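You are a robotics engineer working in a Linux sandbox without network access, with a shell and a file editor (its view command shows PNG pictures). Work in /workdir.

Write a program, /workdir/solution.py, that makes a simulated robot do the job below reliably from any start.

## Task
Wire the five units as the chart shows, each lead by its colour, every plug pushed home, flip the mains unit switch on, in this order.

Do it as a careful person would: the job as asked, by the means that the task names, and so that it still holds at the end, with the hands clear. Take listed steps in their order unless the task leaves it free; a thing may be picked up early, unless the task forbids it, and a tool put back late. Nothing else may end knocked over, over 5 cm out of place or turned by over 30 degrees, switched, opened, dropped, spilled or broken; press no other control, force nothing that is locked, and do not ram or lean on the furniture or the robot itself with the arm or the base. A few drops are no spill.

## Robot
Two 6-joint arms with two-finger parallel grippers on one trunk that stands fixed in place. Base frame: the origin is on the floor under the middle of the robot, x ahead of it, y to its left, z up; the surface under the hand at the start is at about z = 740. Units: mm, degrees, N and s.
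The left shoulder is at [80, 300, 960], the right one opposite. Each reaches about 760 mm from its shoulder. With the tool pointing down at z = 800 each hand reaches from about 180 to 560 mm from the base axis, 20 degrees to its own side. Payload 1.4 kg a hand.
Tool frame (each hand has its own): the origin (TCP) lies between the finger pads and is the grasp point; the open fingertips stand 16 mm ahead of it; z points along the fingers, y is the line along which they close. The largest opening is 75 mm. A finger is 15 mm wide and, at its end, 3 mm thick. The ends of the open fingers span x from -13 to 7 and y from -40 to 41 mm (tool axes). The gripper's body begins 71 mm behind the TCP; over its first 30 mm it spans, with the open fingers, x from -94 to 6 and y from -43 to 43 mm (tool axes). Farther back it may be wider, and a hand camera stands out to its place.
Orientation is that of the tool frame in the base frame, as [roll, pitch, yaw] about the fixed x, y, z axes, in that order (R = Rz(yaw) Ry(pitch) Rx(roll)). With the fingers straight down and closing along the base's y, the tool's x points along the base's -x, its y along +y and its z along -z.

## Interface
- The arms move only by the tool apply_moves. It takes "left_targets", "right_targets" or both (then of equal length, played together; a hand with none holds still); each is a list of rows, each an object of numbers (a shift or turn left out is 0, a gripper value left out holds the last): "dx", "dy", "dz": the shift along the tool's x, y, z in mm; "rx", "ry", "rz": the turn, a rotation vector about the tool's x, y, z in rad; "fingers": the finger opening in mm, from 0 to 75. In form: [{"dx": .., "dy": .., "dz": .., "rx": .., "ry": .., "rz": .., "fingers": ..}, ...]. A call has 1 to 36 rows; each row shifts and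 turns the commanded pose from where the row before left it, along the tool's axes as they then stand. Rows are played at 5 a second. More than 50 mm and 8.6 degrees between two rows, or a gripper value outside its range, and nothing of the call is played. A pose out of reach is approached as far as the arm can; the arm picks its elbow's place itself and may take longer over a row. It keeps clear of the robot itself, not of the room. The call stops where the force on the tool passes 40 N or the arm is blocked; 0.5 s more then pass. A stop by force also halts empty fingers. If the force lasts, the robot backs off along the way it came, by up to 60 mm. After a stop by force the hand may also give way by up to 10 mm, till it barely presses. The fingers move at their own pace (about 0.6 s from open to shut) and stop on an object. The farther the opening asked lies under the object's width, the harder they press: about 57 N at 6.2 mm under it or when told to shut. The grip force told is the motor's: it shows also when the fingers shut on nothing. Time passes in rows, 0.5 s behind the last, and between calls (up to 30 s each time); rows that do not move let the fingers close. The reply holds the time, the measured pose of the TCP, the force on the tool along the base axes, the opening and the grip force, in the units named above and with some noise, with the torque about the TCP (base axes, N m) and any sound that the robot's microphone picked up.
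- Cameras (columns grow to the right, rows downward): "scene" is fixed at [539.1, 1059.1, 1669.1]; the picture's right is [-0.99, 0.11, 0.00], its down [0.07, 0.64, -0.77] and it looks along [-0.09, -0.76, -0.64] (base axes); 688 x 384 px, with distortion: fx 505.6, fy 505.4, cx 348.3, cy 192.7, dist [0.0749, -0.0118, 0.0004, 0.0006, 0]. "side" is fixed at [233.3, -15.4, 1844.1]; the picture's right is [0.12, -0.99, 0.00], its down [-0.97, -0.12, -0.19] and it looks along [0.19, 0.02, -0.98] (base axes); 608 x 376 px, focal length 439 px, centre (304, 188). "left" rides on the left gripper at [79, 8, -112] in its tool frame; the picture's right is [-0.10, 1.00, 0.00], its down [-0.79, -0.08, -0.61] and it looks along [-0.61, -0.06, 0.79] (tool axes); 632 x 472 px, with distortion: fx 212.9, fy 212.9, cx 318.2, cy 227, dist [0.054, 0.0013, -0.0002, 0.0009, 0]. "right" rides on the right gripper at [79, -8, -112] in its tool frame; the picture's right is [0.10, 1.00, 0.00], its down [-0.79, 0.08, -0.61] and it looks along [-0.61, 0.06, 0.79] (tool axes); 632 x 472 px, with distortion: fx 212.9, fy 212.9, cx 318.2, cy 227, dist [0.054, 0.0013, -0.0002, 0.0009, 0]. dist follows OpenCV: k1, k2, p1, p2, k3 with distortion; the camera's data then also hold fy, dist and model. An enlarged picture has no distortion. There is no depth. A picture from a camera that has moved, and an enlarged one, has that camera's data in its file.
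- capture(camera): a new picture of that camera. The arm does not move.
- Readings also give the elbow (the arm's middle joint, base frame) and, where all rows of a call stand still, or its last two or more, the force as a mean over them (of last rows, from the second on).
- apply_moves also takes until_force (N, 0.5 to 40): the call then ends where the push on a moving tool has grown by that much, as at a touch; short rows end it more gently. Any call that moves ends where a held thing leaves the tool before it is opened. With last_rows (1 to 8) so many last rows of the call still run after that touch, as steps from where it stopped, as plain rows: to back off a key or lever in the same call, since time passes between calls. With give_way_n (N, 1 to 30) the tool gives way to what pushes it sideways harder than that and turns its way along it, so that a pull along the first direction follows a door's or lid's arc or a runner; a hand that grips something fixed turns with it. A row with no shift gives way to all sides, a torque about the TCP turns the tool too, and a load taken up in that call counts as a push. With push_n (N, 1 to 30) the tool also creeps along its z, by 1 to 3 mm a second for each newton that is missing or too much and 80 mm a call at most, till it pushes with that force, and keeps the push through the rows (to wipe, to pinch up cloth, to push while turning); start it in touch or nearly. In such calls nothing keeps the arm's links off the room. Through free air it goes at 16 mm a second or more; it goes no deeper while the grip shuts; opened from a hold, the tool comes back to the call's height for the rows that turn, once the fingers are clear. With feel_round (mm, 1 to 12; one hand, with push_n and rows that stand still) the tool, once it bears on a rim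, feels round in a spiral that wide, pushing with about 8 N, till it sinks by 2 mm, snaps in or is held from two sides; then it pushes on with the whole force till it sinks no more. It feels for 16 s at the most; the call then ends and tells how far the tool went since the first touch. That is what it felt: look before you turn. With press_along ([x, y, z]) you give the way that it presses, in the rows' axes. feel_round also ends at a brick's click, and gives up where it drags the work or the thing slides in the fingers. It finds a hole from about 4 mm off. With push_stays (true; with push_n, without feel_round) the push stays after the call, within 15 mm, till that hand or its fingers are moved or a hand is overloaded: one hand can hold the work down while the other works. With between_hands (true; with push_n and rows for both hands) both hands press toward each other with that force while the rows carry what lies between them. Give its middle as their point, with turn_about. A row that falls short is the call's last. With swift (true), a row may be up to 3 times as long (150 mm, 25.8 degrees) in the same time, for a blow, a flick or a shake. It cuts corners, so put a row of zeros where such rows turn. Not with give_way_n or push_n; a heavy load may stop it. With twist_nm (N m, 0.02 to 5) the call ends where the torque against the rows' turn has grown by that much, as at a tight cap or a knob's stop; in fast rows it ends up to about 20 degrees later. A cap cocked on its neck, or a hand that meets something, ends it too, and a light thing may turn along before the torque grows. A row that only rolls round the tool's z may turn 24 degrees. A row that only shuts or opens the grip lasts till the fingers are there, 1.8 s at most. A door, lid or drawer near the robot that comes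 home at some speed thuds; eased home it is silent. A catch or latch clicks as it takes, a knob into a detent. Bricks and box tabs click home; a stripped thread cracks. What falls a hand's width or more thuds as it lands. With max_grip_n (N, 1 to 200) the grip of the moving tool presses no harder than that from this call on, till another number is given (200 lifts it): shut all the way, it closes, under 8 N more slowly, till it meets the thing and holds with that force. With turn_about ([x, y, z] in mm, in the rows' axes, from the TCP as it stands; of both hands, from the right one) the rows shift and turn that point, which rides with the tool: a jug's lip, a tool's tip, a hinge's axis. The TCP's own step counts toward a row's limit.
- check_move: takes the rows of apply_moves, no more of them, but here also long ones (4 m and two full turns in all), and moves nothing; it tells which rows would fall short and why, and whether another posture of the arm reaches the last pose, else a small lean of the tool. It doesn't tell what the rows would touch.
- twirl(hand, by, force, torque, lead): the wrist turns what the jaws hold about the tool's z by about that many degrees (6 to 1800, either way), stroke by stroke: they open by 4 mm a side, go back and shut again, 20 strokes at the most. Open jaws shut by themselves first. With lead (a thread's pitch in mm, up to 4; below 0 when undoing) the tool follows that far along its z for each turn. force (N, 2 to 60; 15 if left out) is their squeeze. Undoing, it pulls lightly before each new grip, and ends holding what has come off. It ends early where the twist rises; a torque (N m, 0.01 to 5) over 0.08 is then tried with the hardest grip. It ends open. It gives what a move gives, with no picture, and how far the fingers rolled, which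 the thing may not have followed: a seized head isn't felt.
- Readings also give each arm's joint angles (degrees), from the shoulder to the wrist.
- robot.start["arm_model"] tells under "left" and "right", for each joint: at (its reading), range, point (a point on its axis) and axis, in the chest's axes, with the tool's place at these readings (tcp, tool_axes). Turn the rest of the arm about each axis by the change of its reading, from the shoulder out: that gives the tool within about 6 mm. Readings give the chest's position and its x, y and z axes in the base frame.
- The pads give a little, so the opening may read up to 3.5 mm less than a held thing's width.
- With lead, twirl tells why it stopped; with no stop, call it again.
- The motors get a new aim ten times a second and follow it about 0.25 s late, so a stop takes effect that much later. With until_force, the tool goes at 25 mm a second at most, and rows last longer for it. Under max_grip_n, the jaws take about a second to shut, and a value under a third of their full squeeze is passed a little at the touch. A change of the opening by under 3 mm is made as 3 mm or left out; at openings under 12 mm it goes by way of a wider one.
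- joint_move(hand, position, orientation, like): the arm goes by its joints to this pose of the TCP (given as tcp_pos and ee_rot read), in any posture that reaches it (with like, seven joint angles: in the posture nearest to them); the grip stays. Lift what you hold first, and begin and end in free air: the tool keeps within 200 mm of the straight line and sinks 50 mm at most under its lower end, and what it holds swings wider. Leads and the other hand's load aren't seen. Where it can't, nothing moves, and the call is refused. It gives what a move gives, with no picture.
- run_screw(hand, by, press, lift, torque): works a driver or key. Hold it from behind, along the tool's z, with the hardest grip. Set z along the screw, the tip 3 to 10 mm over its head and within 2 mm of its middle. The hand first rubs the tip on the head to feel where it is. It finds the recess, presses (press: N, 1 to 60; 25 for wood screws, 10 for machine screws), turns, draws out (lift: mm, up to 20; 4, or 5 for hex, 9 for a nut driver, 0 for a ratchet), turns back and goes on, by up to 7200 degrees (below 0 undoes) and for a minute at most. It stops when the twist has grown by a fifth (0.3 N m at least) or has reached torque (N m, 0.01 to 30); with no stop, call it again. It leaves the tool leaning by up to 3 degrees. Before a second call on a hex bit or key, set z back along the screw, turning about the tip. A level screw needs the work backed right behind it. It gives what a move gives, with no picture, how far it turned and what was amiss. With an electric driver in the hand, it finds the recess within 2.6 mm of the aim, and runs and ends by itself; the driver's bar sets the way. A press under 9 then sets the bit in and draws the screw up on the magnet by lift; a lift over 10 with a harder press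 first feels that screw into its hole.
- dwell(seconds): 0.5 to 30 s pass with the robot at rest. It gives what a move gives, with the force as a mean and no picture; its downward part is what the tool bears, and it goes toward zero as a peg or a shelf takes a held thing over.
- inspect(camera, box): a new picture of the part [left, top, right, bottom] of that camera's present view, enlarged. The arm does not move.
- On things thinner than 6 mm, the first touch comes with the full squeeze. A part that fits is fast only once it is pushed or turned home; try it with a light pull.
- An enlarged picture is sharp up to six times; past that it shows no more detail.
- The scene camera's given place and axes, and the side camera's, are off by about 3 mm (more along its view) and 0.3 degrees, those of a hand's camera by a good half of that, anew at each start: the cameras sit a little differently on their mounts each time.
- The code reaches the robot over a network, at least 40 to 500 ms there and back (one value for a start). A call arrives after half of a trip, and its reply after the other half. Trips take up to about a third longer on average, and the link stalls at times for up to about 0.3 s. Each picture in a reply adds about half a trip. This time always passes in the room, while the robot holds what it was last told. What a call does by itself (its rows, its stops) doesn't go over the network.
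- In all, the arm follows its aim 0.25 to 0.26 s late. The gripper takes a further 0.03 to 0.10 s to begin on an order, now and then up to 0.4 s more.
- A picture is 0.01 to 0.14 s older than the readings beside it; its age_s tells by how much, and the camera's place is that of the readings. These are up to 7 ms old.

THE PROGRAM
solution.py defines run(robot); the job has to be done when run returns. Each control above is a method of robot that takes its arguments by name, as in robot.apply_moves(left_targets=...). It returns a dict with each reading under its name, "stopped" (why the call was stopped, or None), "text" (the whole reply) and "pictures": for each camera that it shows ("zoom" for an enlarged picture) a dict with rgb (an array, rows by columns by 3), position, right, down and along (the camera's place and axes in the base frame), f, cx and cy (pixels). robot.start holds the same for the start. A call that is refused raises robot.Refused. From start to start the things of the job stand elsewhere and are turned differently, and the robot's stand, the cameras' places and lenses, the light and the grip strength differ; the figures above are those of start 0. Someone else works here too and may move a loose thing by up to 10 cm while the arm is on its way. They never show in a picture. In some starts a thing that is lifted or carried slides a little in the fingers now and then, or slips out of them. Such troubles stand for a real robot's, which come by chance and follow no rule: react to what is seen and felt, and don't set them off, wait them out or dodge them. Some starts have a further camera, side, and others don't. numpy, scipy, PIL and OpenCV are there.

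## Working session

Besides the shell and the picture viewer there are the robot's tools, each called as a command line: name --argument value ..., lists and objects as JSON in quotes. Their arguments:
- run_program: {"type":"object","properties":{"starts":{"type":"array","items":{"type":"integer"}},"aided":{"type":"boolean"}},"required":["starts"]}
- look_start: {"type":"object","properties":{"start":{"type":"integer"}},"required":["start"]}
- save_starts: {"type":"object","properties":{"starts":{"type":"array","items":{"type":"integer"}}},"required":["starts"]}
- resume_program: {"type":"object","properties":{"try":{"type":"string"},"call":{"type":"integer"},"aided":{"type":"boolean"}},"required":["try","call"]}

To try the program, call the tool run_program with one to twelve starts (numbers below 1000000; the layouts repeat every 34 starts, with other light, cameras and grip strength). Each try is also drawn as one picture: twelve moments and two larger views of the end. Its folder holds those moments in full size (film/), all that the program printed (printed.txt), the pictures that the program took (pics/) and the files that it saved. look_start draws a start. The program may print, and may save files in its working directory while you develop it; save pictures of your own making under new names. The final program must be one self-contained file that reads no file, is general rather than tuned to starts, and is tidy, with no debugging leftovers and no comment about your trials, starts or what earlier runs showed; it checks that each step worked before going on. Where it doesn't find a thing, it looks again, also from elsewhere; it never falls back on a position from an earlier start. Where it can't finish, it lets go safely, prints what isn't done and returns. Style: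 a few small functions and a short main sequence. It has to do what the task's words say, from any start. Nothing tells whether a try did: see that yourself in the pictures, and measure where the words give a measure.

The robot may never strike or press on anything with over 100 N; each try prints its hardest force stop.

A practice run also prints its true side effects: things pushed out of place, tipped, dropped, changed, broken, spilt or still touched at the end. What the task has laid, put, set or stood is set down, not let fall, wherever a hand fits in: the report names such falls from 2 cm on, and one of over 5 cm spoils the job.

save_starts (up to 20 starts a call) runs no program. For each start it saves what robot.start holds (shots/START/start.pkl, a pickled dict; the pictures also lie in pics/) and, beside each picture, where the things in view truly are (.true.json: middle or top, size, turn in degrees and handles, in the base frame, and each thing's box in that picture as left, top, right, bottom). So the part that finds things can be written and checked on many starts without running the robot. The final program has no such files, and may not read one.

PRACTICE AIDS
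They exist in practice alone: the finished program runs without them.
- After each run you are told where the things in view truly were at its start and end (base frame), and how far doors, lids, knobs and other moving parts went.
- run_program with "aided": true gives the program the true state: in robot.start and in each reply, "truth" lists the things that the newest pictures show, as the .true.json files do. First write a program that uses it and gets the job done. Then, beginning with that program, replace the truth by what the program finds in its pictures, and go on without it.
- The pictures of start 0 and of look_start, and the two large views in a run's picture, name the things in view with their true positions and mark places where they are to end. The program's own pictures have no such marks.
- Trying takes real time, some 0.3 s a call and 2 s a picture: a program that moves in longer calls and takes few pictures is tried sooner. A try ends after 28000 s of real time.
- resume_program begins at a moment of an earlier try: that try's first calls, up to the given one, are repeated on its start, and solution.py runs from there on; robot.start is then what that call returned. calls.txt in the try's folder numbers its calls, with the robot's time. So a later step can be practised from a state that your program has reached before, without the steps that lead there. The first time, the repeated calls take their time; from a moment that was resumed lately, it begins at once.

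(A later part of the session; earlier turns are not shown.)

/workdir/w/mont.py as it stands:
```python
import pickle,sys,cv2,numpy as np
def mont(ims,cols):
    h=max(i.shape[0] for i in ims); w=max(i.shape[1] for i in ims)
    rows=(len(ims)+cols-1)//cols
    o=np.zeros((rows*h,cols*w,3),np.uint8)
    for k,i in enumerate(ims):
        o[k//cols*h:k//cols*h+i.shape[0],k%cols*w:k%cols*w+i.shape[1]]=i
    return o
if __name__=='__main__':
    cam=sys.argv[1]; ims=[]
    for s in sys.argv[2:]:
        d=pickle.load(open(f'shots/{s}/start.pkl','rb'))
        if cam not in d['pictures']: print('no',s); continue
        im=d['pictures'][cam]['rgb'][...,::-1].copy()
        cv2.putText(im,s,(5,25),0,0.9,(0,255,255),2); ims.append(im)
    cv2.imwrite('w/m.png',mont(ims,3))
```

View /workdir/w/m1.png

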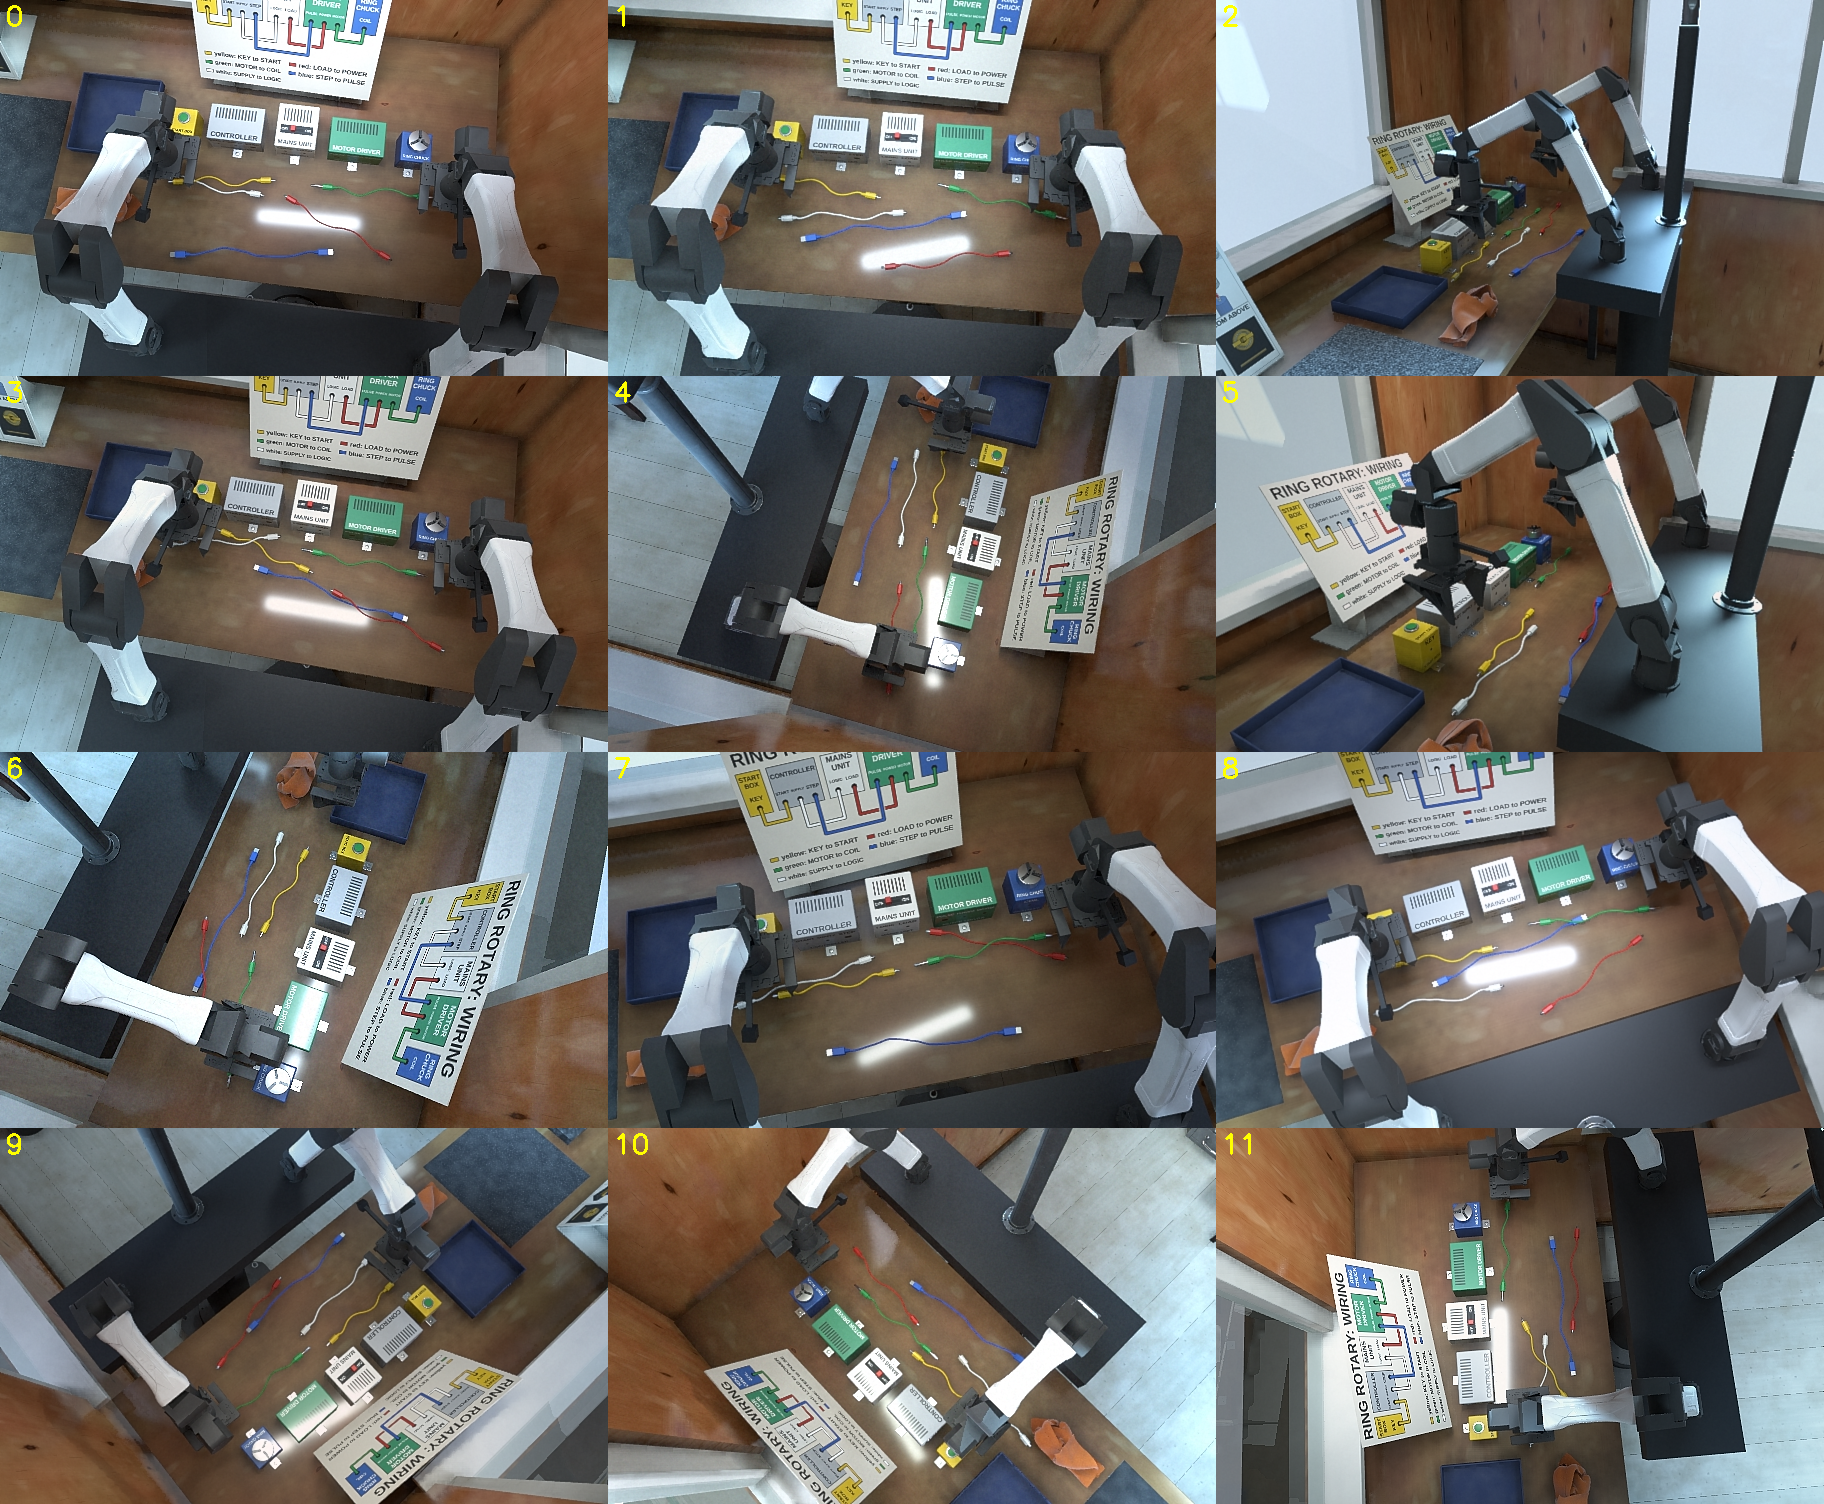

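View /workdir/w/m.png

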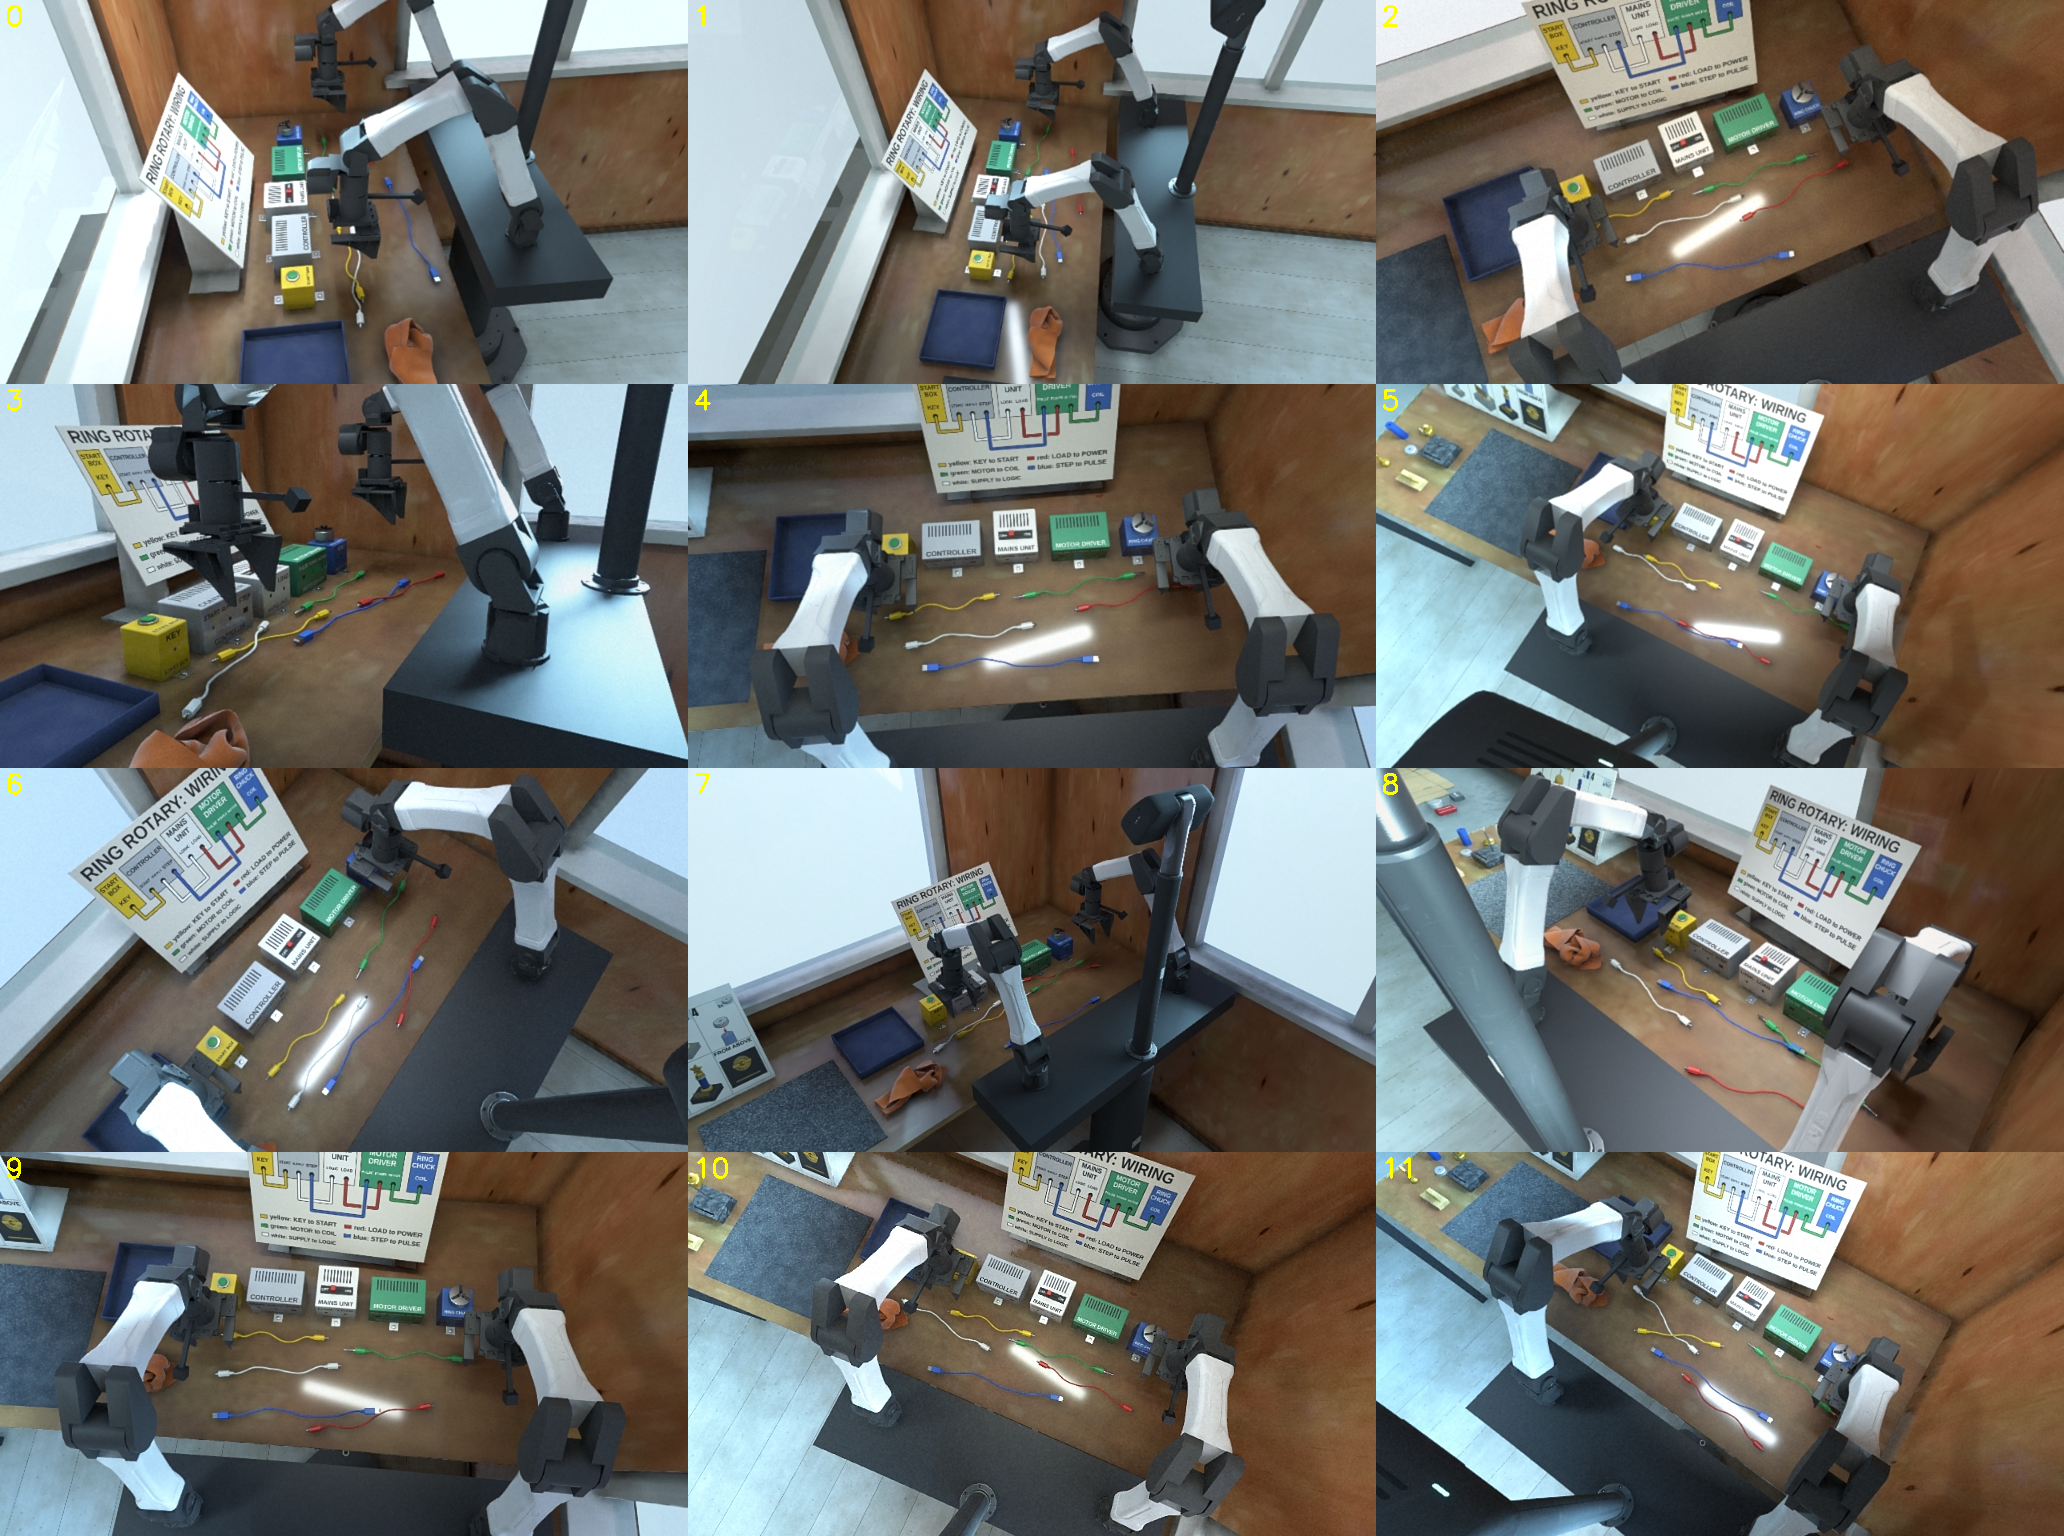

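```bash
cd /workdir; cat > w/tr.py <<'E'
import json,glob,sys
import numpy as np
def truth(s):
    out=[]
    for f in glob.glob(f'/workdir/shots/{s}/pics/*.true.json'):
        for t in json.load(open(f))['things']:
            if not any(o['name']==t['name'] and o['centre']==t['centre'] for o in out): out.append(t)
    return out
if __name__=='__main__':
  for s in list(range(38))+[68,69]:
    T=truth(s)
    l=f'{s:2d} '
    for t in T:
        if 'switch' in t['name']: l+=f"sw {t['centre']} {t['axis']} "
    for c in 'yellow green white red blue'.split():
        l+=c[0]+':'
        for t in T:
            if t['name']==c+' plug': l+='(%d,%d,%d|%d)'%(*t['centre'],t['yaw'])
        l+=' '
    print(l, set(t['name'] for t in T if not any(k in t['name'] for k in('plug','lead','switch'))))
E
python3 w/tr.py; python3 w/mont.py side 12 13 14 15 16 17 18 19 20 21 22 23; cp w/m.png w/m1.png;  python3 w/mont.py side 24 25 26 27 28 29 30 31 32 33 34 68
```

```text
 0 sw [573.0, 49.0, 828.0] [0.0, -1.0, 0.0] y:(424,330,747|8)(454,105,747|-172) g:(455,-41,747|1)(459,-303,747|-179) w:(434,397,747|-4)(416,128,747|176) r:(412,35,747|-25)(299,-210,747|155) b:(243,293,747|8)(290,-60,747|-172)  set()
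 1 sw [573.0, 49.0, 828.0] [0.0, -1.0, 0.0] y:(475,330,747|-8)(444,105,747|172) g:(480,-88,747|-12)(427,-345,747|168) w:(373,303,747|7)(405,36,747|-173) r:(275,43,747|11)(324,-222,747|-169) b:(328,240,747|13)(410,-107,747|-167)  set()
 2 sw [573.0, 49.0, 828.0] [0.0, -1.0, 0.0] y:(479,361,747|4)(493,134,747|-176) g:(466,42,747|-4)(448,-219,747|176) w:(423,250,747|-1)(417,-19,747|179) r:(365,-29,747|6)(395,-296,747|-174) b:(335,272,747|-14)(246,-73,747|166)  set()
 3 sw [573.0, 49.0, 828.0] [0.0, -1.0, 0.0] y:(491,257,747|-15)(430,38,747|164) g:(479,23,747|-3)(465,-238,747|177) w:(436,395,747|14)(500,134,747|-165) r:(381,-53,747|-20)(293,-307,747|161) b:(410,142,747|-10)(350,-209,747|170)  set()
 4 sw [573.0, 49.0, 828.0] [0.0, -1.0, 0.0] y:(417,337,747|8)(449,112,747|-172) g:(445,25,747|7)(478,-235,747|-173) w:(345,296,747|5)(371,28,747|-175) r:(405,-109,747|9)(447,-375,747|-171) b:(290,248,747|-1)(284,-108,747|179)  set()
 5 sw [523.0, 49.0, 828.0] [0.0, -1.0, 0.0] y:(376,289,747|2)(384,62,747|-178) g:(433,-102,747|2)(443,-363,747|-178) w:(359,395,747|-2)(348,126,747|178) r:(236,97,747|2)(245,-172,747|-178) b:(207,283,747|7)(249,-70,747|-173)  set()
 6 sw [523.0, -51.0, 828.0] [0.0, -1.0, 0.0] y:(392,195,747|-7)(365,-31,747|173) g:(368,-124,747|10)(414,-382,747|-170) w:(314,218,747|1)(317,-51,747|-179) r:(221,-72,747|15)(289,-332,747|-165) b:(269,145,747|-1)(263,-211,747|179)  set()
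 7 sw [573.0, 49.0, 828.0] [0.0, -1.0, 0.0] y:(436,301,747|-2)(443,72,747|-179) g:(451,-16,747|5)(463,-277,747|179) w:(430,385,747|10)(480,120,747|-171) r:(516,-45,747|-17)(410,-295,747|160) b:(296,204,747|-4)(271,-152,747|176)  set()
 8 sw [523.0, 49.0, 828.0] [0.0, -1.0, 0.0] y:(433,330,747|-9)(405,105,747|175) g:(431,-36,747|-9)(390,-294,747|171) w:(332,384,747|-4)(312,115,747|176) r:(229,10,747|21)(324,-243,747|-159) b:(363,231,747|8)(411,-122,747|-172)  set()
 9 sw [573.0, 49.0, 828.0] [0.0, -1.0, 0.0] y:(460,303,747|3)(470,76,747|-177) g:(444,-18,747|0)(443,-279,747|180) w:(360,304,747|8)(399,37,747|-172) r:(243,65,747|16)(317,-194,747|-164) b:(257,291,747|6)(295,-63,747|-174)  set()
10 sw [523.0, 49.0, 828.0] [0.0, -1.0, 0.0] y:(381,294,747|7)(408,68,747|-173) g:(373,84,747|4)(392,-177,747|-176) w:(353,434,747|-7)(322,166,747|173) r:(341,-11,747|-5)(320,-280,747|175) b:(204,271,747|10)(267,-80,747|-170)  set()
11 sw [573.0, 49.0, 828.0] [0.0, -1.0, 0.0] y:(338,264,747|-153)(430,55,747|21) g:(484,-51,747|-8)(450,-310,747|172) w:(440,362,747|-13)(378,101,747|171) r:(298,66,747|-9)(258,-200,747|171) b:(312,181,747|3)(332,-175,747|-177)  set()
12 sw [523.0, 49.0, 828.0] [0.0, -1.0, 0.0] y:(426,289,747|-9)(392,65,747|171) g:(420,-53,747|3)(433,-315,747|-177) w:(323,302,747|6)(350,34,747|-174) r:(342,-53,747|4)(360,-321,747|-176) b:(298,227,747|0)(297,-129,747|180)  set()
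13 sw [523.0, -1.0, 828.0] [0.0, -1.0, 0.0] y:(380,277,747|3)(390,50,747|-177) g:(436,-115,747|-3)(423,-376,747|177) w:(344,353,747|19)(430,98,747|-161) r:(213,-37,747|10)(258,-302,747|-170) b:(266,193,747|6)(301,-162,747|-174)  set()
14 sw [573.0, -51.0, 828.0] [0.0, -1.0, 0.0] y:(465,164,747|2)(472,-63,747|-178) g:(452,-185,747|17)(492,-446,747|-174) w:(349,217,747|8)(387,-50,747|-172) r:(388,-218,747|20)(482,-471,747|-160) b:(276,42,747|11)(343,-308,747|-169)  set()
15 sw [523.0, 49.0, 828.0] [0.0, -1.0, 0.0] y:(374,332,747|-1)(371,105,747|179) g:(407,13,747|4)(426,-248,747|-176) w:(332,299,747|-8)(295,33,747|172) r:(340,-60,747|-13)(280,-322,747|167) b:(279,262,747|-8)(230,-91,747|172)  set()
16 sw [573.0, 49.0, 828.0] [0.0, -1.0, 0.0] y:(450,328,747|1)(454,100,747|-179) g:(451,-5,747|3)(465,-267,747|-177) w:(364,359,747|1)(368,90,747|-179) r:(364,-89,747|13)(422,-352,747|-167) b:(332,151,747|-10)(272,-201,747|170)  set()
17 sw [573.0, 49.0, 828.0] [0.0, -1.0, 0.0] y:(478,364,747|-17)(412,147,747|163) g:(418,68,747|0)(419,-194,747|-180) w:(385,246,747|13)(447,-16,747|-167) r:(365,31,747|-12)(274,-220,747|153) b:(323,135,747|-1)(341,-221,747|-174)  set()
18 sw [523.0, 49.0, 828.0] [0.0, -1.0, 0.0] y:(384,356,747|2)(392,129,747|-178) g:(392,-107,747|27)(509,-341,747|-153) w:(378,235,747|-3)(364,-34,747|177) r:(409,19,747|3)(423,-249,747|-177) b:(232,290,747|8)(280,-63,747|-172)  set()
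19 sw [573.0, 49.0, 828.0] [0.0, -1.0, 0.0] y:(478,353,747|-2)(471,126,747|178) g:(464,-13,747|-4)(448,-275,747|176) w:(430,355,747|-14)(363,94,747|166) r:(365,-24,747|7)(400,-291,747|-173) b:(324,89,747|1)(330,-267,747|-179)  set()
20 sw [523.0, -51.0, 828.0] [0.0, -1.0, 0.0] y:(388,73,747|-25)(293,-133,747|155) g:(390,-157,747|-4)(372,-418,747|176) w:(343,151,747|20)(433,-103,747|-160) r:(390,-19,747|-8)(354,-286,747|172) b:(297,184,747|-15)(207,-161,747|165)  set()
21 sw [523.0, -1.0, 828.0] [0.0, -1.0, 0.0] y:(408,252,747|6)(430,26,747|-174) g:(424,-156,747|11)(473,-413,747|-169) w:(359,350,747|-3)(343,82,747|177) r:(245,7,747|-4)(227,-262,747|176) b:(278,171,747|2)(290,-185,747|-178)  set()
22 sw [573.0, -51.0, 828.0] [0.0, -1.0, 0.0] y:(481,224,747|-8)(450,-1,747|172) g:(495,-136,747|-6)(470,-397,747|174) w:(278,197,747|22)(378,-53,747|-158) r:(278,-118,747|6)(306,-386,747|-174) b:(315,47,747|7)(358,-306,747|-173)  set()
23 sw [573.0, -1.0, 828.0] [0.0, -1.0, 0.0] y:(472,263,747|-8)(440,39,747|172) g:(482,-163,747|21)(580,-404,747|-155) w:(422,352,747|15)(492,91,747|-167) r:(368,-161,747|18)(453,-417,747|-162) b:(298,86,747|3)(320,-270,747|-177)  set()
24 sw [573.0, 49.0, 828.0] [0.0, -1.0, 0.0] y:(429,292,747|1)(433,65,747|-179) g:(482,-35,747|-8)(445,-294,747|172) w:(326,321,747|4)(347,53,747|-176) r:(483,98,747|-2)(475,-171,747|178) b:(271,321,747|12)(345,-28,747|-168)  set()
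25 sw [573.0, 49.0, 828.0] [0.0, -1.0, 0.0] y:(435,393,747|10)(474,170,747|-170) g:(434,32,747|0)(437,-230,747|-180) w:(478,274,747|-2)(468,5,747|178) r:(241,72,747|27)(360,-167,747|-159) b:(298,187,747|3)(272,-162,747|-178)  set()
26 sw [573.0, 49.0, 828.0] [0.0, -1.0, 0.0] y:(448,322,747|5)(469,96,747|-175) g:(481,-95,747|0)(483,-356,747|179) w:(332,293,747|21)(427,41,747|-159) r:(470,-4,747|3)(480,-272,747|-180) b:(272,178,747|7)(315,-175,747|-173)  set()
27 sw [523.0, -51.0, 828.0] [0.0, -1.0, 0.0] y:(426,175,747|-5)(408,-51,747|175) g:(435,-161,747|-14)(374,-415,747|166) w:(438,269,747|3)(451,0,747|-177) r:(228,-73,747|4)(246,-342,747|-176) b:(262,97,747|-3)(246,-259,747|177)  set()
28 sw [523.0, -51.0, 828.0] [0.0, -1.0, 0.0] y:(392,256,747|-2)(386,29,747|178) g:(396,-171,747|2)(406,-433,747|-178) w:(334,233,747|1)(341,-36,747|-179) r:(299,-52,747|-18)(214,-307,747|162) b:(276,187,747|-7)(230,-166,747|173)  set()
29 sw [573.0, 49.0, 828.0] [0.0, -1.0, 0.0] y:(478,336,747|-13)(429,114,747|167) g:(435,14,747|3)(449,-247,747|-177) w:(390,350,747|1)(392,81,747|-179) r:(371,-85,747|6)(397,-353,747|-174) b:(341,248,747|-11)(271,-101,747|169)  set()
30 sw [573.0, 49.0, 828.0] [0.0, -1.0, 0.0] y:(442,380,747|1)(447,153,747|-179) g:(450,31,747|0)(451,-231,747|-180) w:(397,381,747|2)(405,112,747|-178) r:(394,32,747|-17)(314,-225,747|163) b:(234,205,747|16)(331,-138,747|-164)  set()
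31 sw [523.0, -1.0, 828.0] [0.0, -1.0, 0.0] y:(383,280,747|1)(389,52,747|-179) g:(386,-96,747|1)(391,-358,747|-179) w:(371,194,747|-16)(297,-65,747|164) r:(337,-82,747|-4)(317,-351,747|176) b:(267,109,747|-10)(206,-242,747|170)  set()
32 sw [573.0, 49.0, 828.0] [0.0, -1.0, 0.0] y:(354,278,747|24)(446,71,747|-156) g:(435,-36,747|-3)(421,-298,747|177) w:(400,380,747|-11)(350,115,747|169) r:(253,78,747|11)(305,-187,747|-169) b:(296,131,747|8)(343,-223,747|-172)  set()
33 sw [573.0, -51.0, 828.0] [0.0, -1.0, 0.0] y:(462,256,747|4)(479,30,747|-176) g:(460,-162,747|11)(512,-419,747|-167) w:(415,269,747|-2)(407,0,747|178) r:(285,-83,747|15)(355,-343,747|-165) b:(333,187,747|-15)(242,-158,747|165)  set()
34 sw [573.0, 49.0, 828.0] [0.0, -1.0, 0.0] y:(424,330,747|8)(454,105,747|-172) g:(455,-41,747|1)(459,-303,747|-179) w:(434,397,747|-4)(416,128,747|176) r:(412,35,747|-25)(299,-210,747|155) b:(243,293,747|8)(290,-60,747|-172)  set()
35 sw [573.0, 49.0, 828.0] [0.0, -1.0, 0.0] y:(475,330,747|-8)(444,105,747|172) g:(480,-88,747|-12)(427,-345,747|168) w:(373,303,747|7)(405,36,747|-173) r:(275,43,747|11)(324,-222,747|-169) b:(328,240,747|13)(410,-107,747|-167)  set()
36 sw [573.0, 49.0, 828.0] [0.0, -1.0, 0.0] y:(479,361,747|4)(493,134,747|-176) g:(466,42,747|-4)(448,-219,747|176) w:(423,250,747|-1)(417,-19,747|179) r:(365,-29,747|6)(395,-296,747|-174) b:(335,272,747|-14)(246,-73,747|166)  set()
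37 sw [573.0, 49.0, 828.0] [0.0, -1.0, 0.0] y:(491,257,747|-15)(430,38,747|164) g:(479,23,747|-3)(465,-238,747|177) w:(436,395,747|14)(500,134,747|-165) r:(381,-53,747|-20)(293,-307,747|161) b:(410,142,747|-10)(350,-209,747|170)  set()
68 sw [573.0, 49.0, 828.0] [0.0, -1.0, 0.0] y:(424,330,747|8)(454,105,747|-172) g:(455,-41,747|1)(459,-303,747|-179) w:(434,397,747|-4)(416,128,747|176) r:(412,35,747|-25)(299,-210,747|155) b:(243,293,747|8)(290,-60,747|-172)  set()
69 sw [573.0, 49.0, 828.0] [0.0, -1.0, 0.0] y:(475,330,747|-8)(444,105,747|172) g:(480,-88,747|-12)(427,-345,747|168) w:(373,303,747|7)(405,36,747|-173) r:(275,43,747|11)(324,-222,747|-169) b:(328,240,747|13)(410,-107,747|-167)  set()
```

View /workdir/w/m1.png

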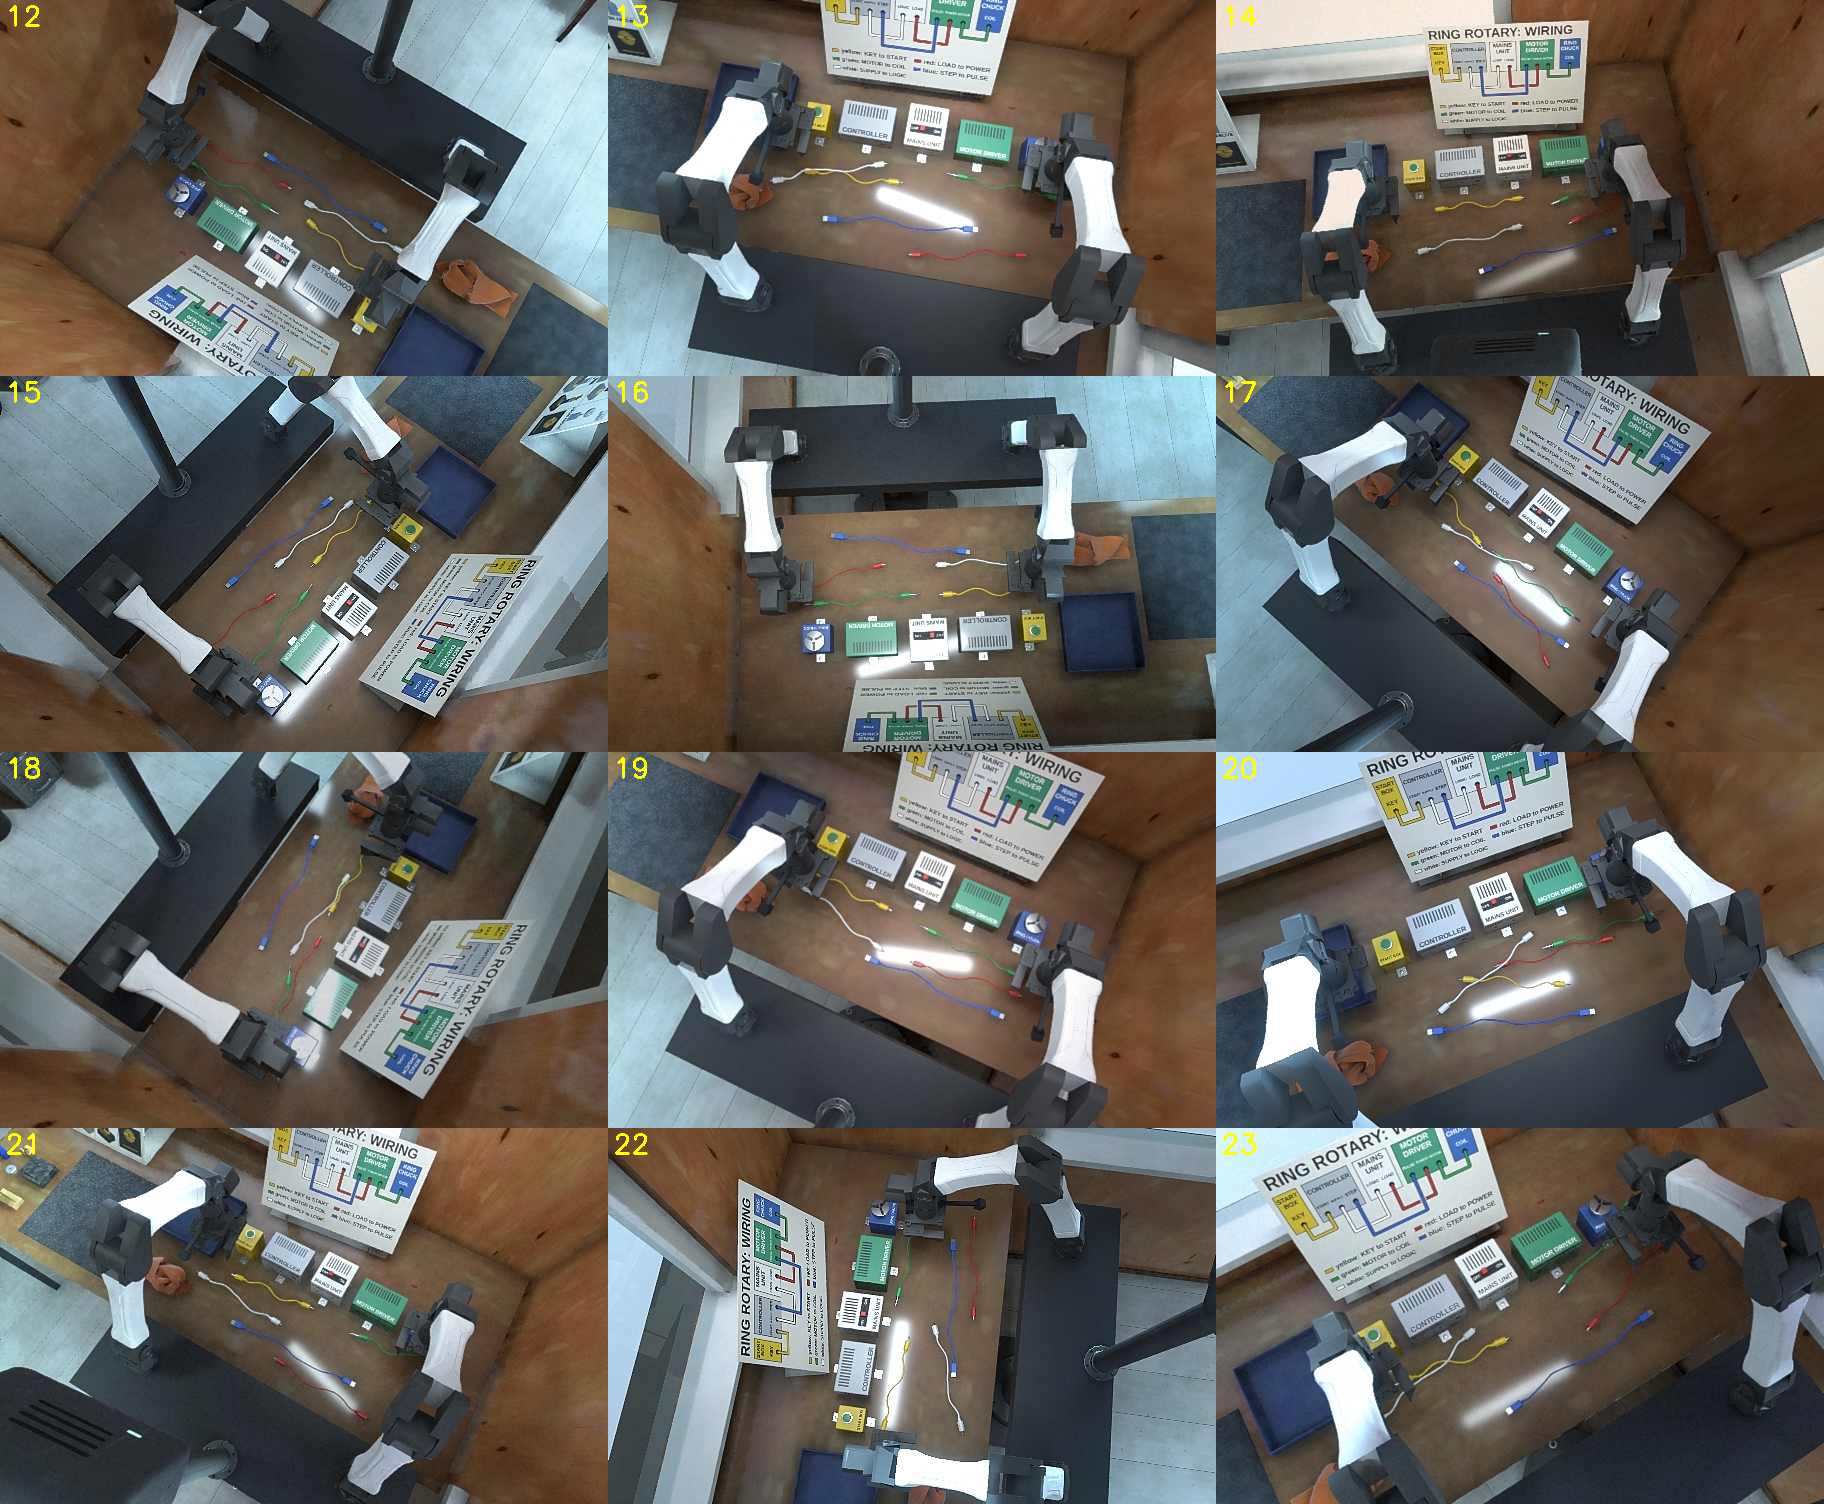

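View /workdir/w/m.png

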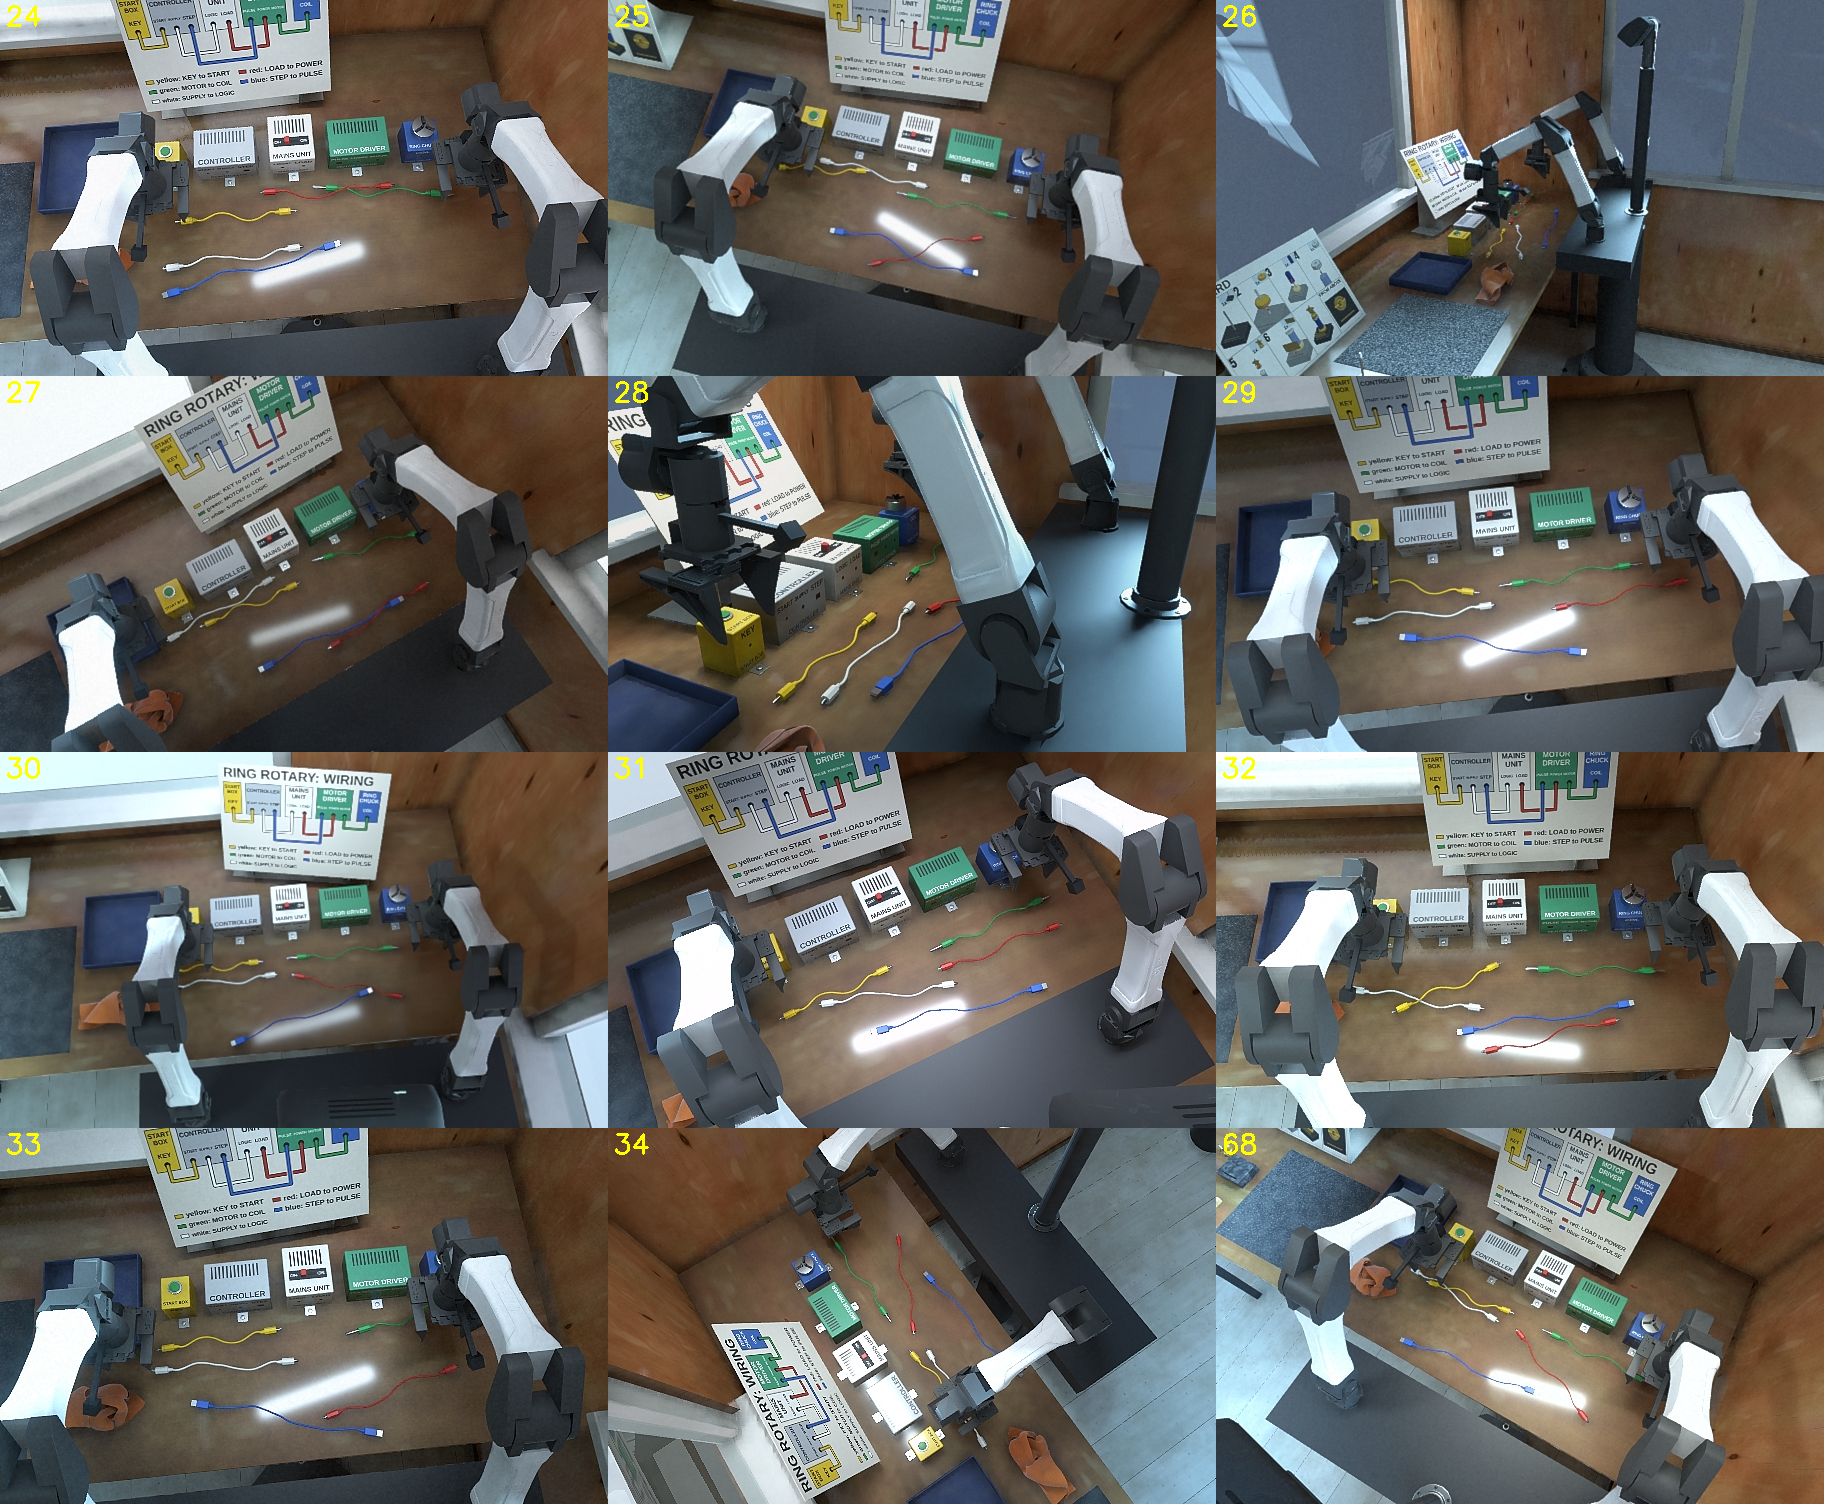

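```bash
cd /workdir; cat > solution.py <<'E'
import numpy as np, pickle, cv2
from scipy.spatial.transform import Rotation as Rot
def run(robot):
    print([m for m in dir(robot) if not m.startswith('_')])
    print(robot.start.get('truth'))
    R0=Rot.from_euler('xyz',robot.start['left_ee_rot'],degrees=True)
    for cam,box in [('side',[180,0,400,110]),('side',[160,90,300,170]),('side',[270,90,440,180]),('side',[230,160,350,220]),('side',[290,230,410,275]),
        ('left',[0,210,200,350]),('left',[250,210,400,310]),('left',[130,150,220,220]),('left',[310,140,430,190]),('right',[290,210,520,330]),('right',[400,0,480,60]),('right',[560,0,632,60]),('right',[470,180,550,230])]:
        r=robot.inspect(camera=cam,box=box)
        print(r['text'], r.keys())
        for k,v in r['pictures'].items(): print(k,{a:(b if a!='rgb' else b.shape) for a,b in v.items()})
    r=robot.apply_moves(left_targets=[dict(dy=-30)]*4)
    print(r)
E
```

```text
(no output)
```

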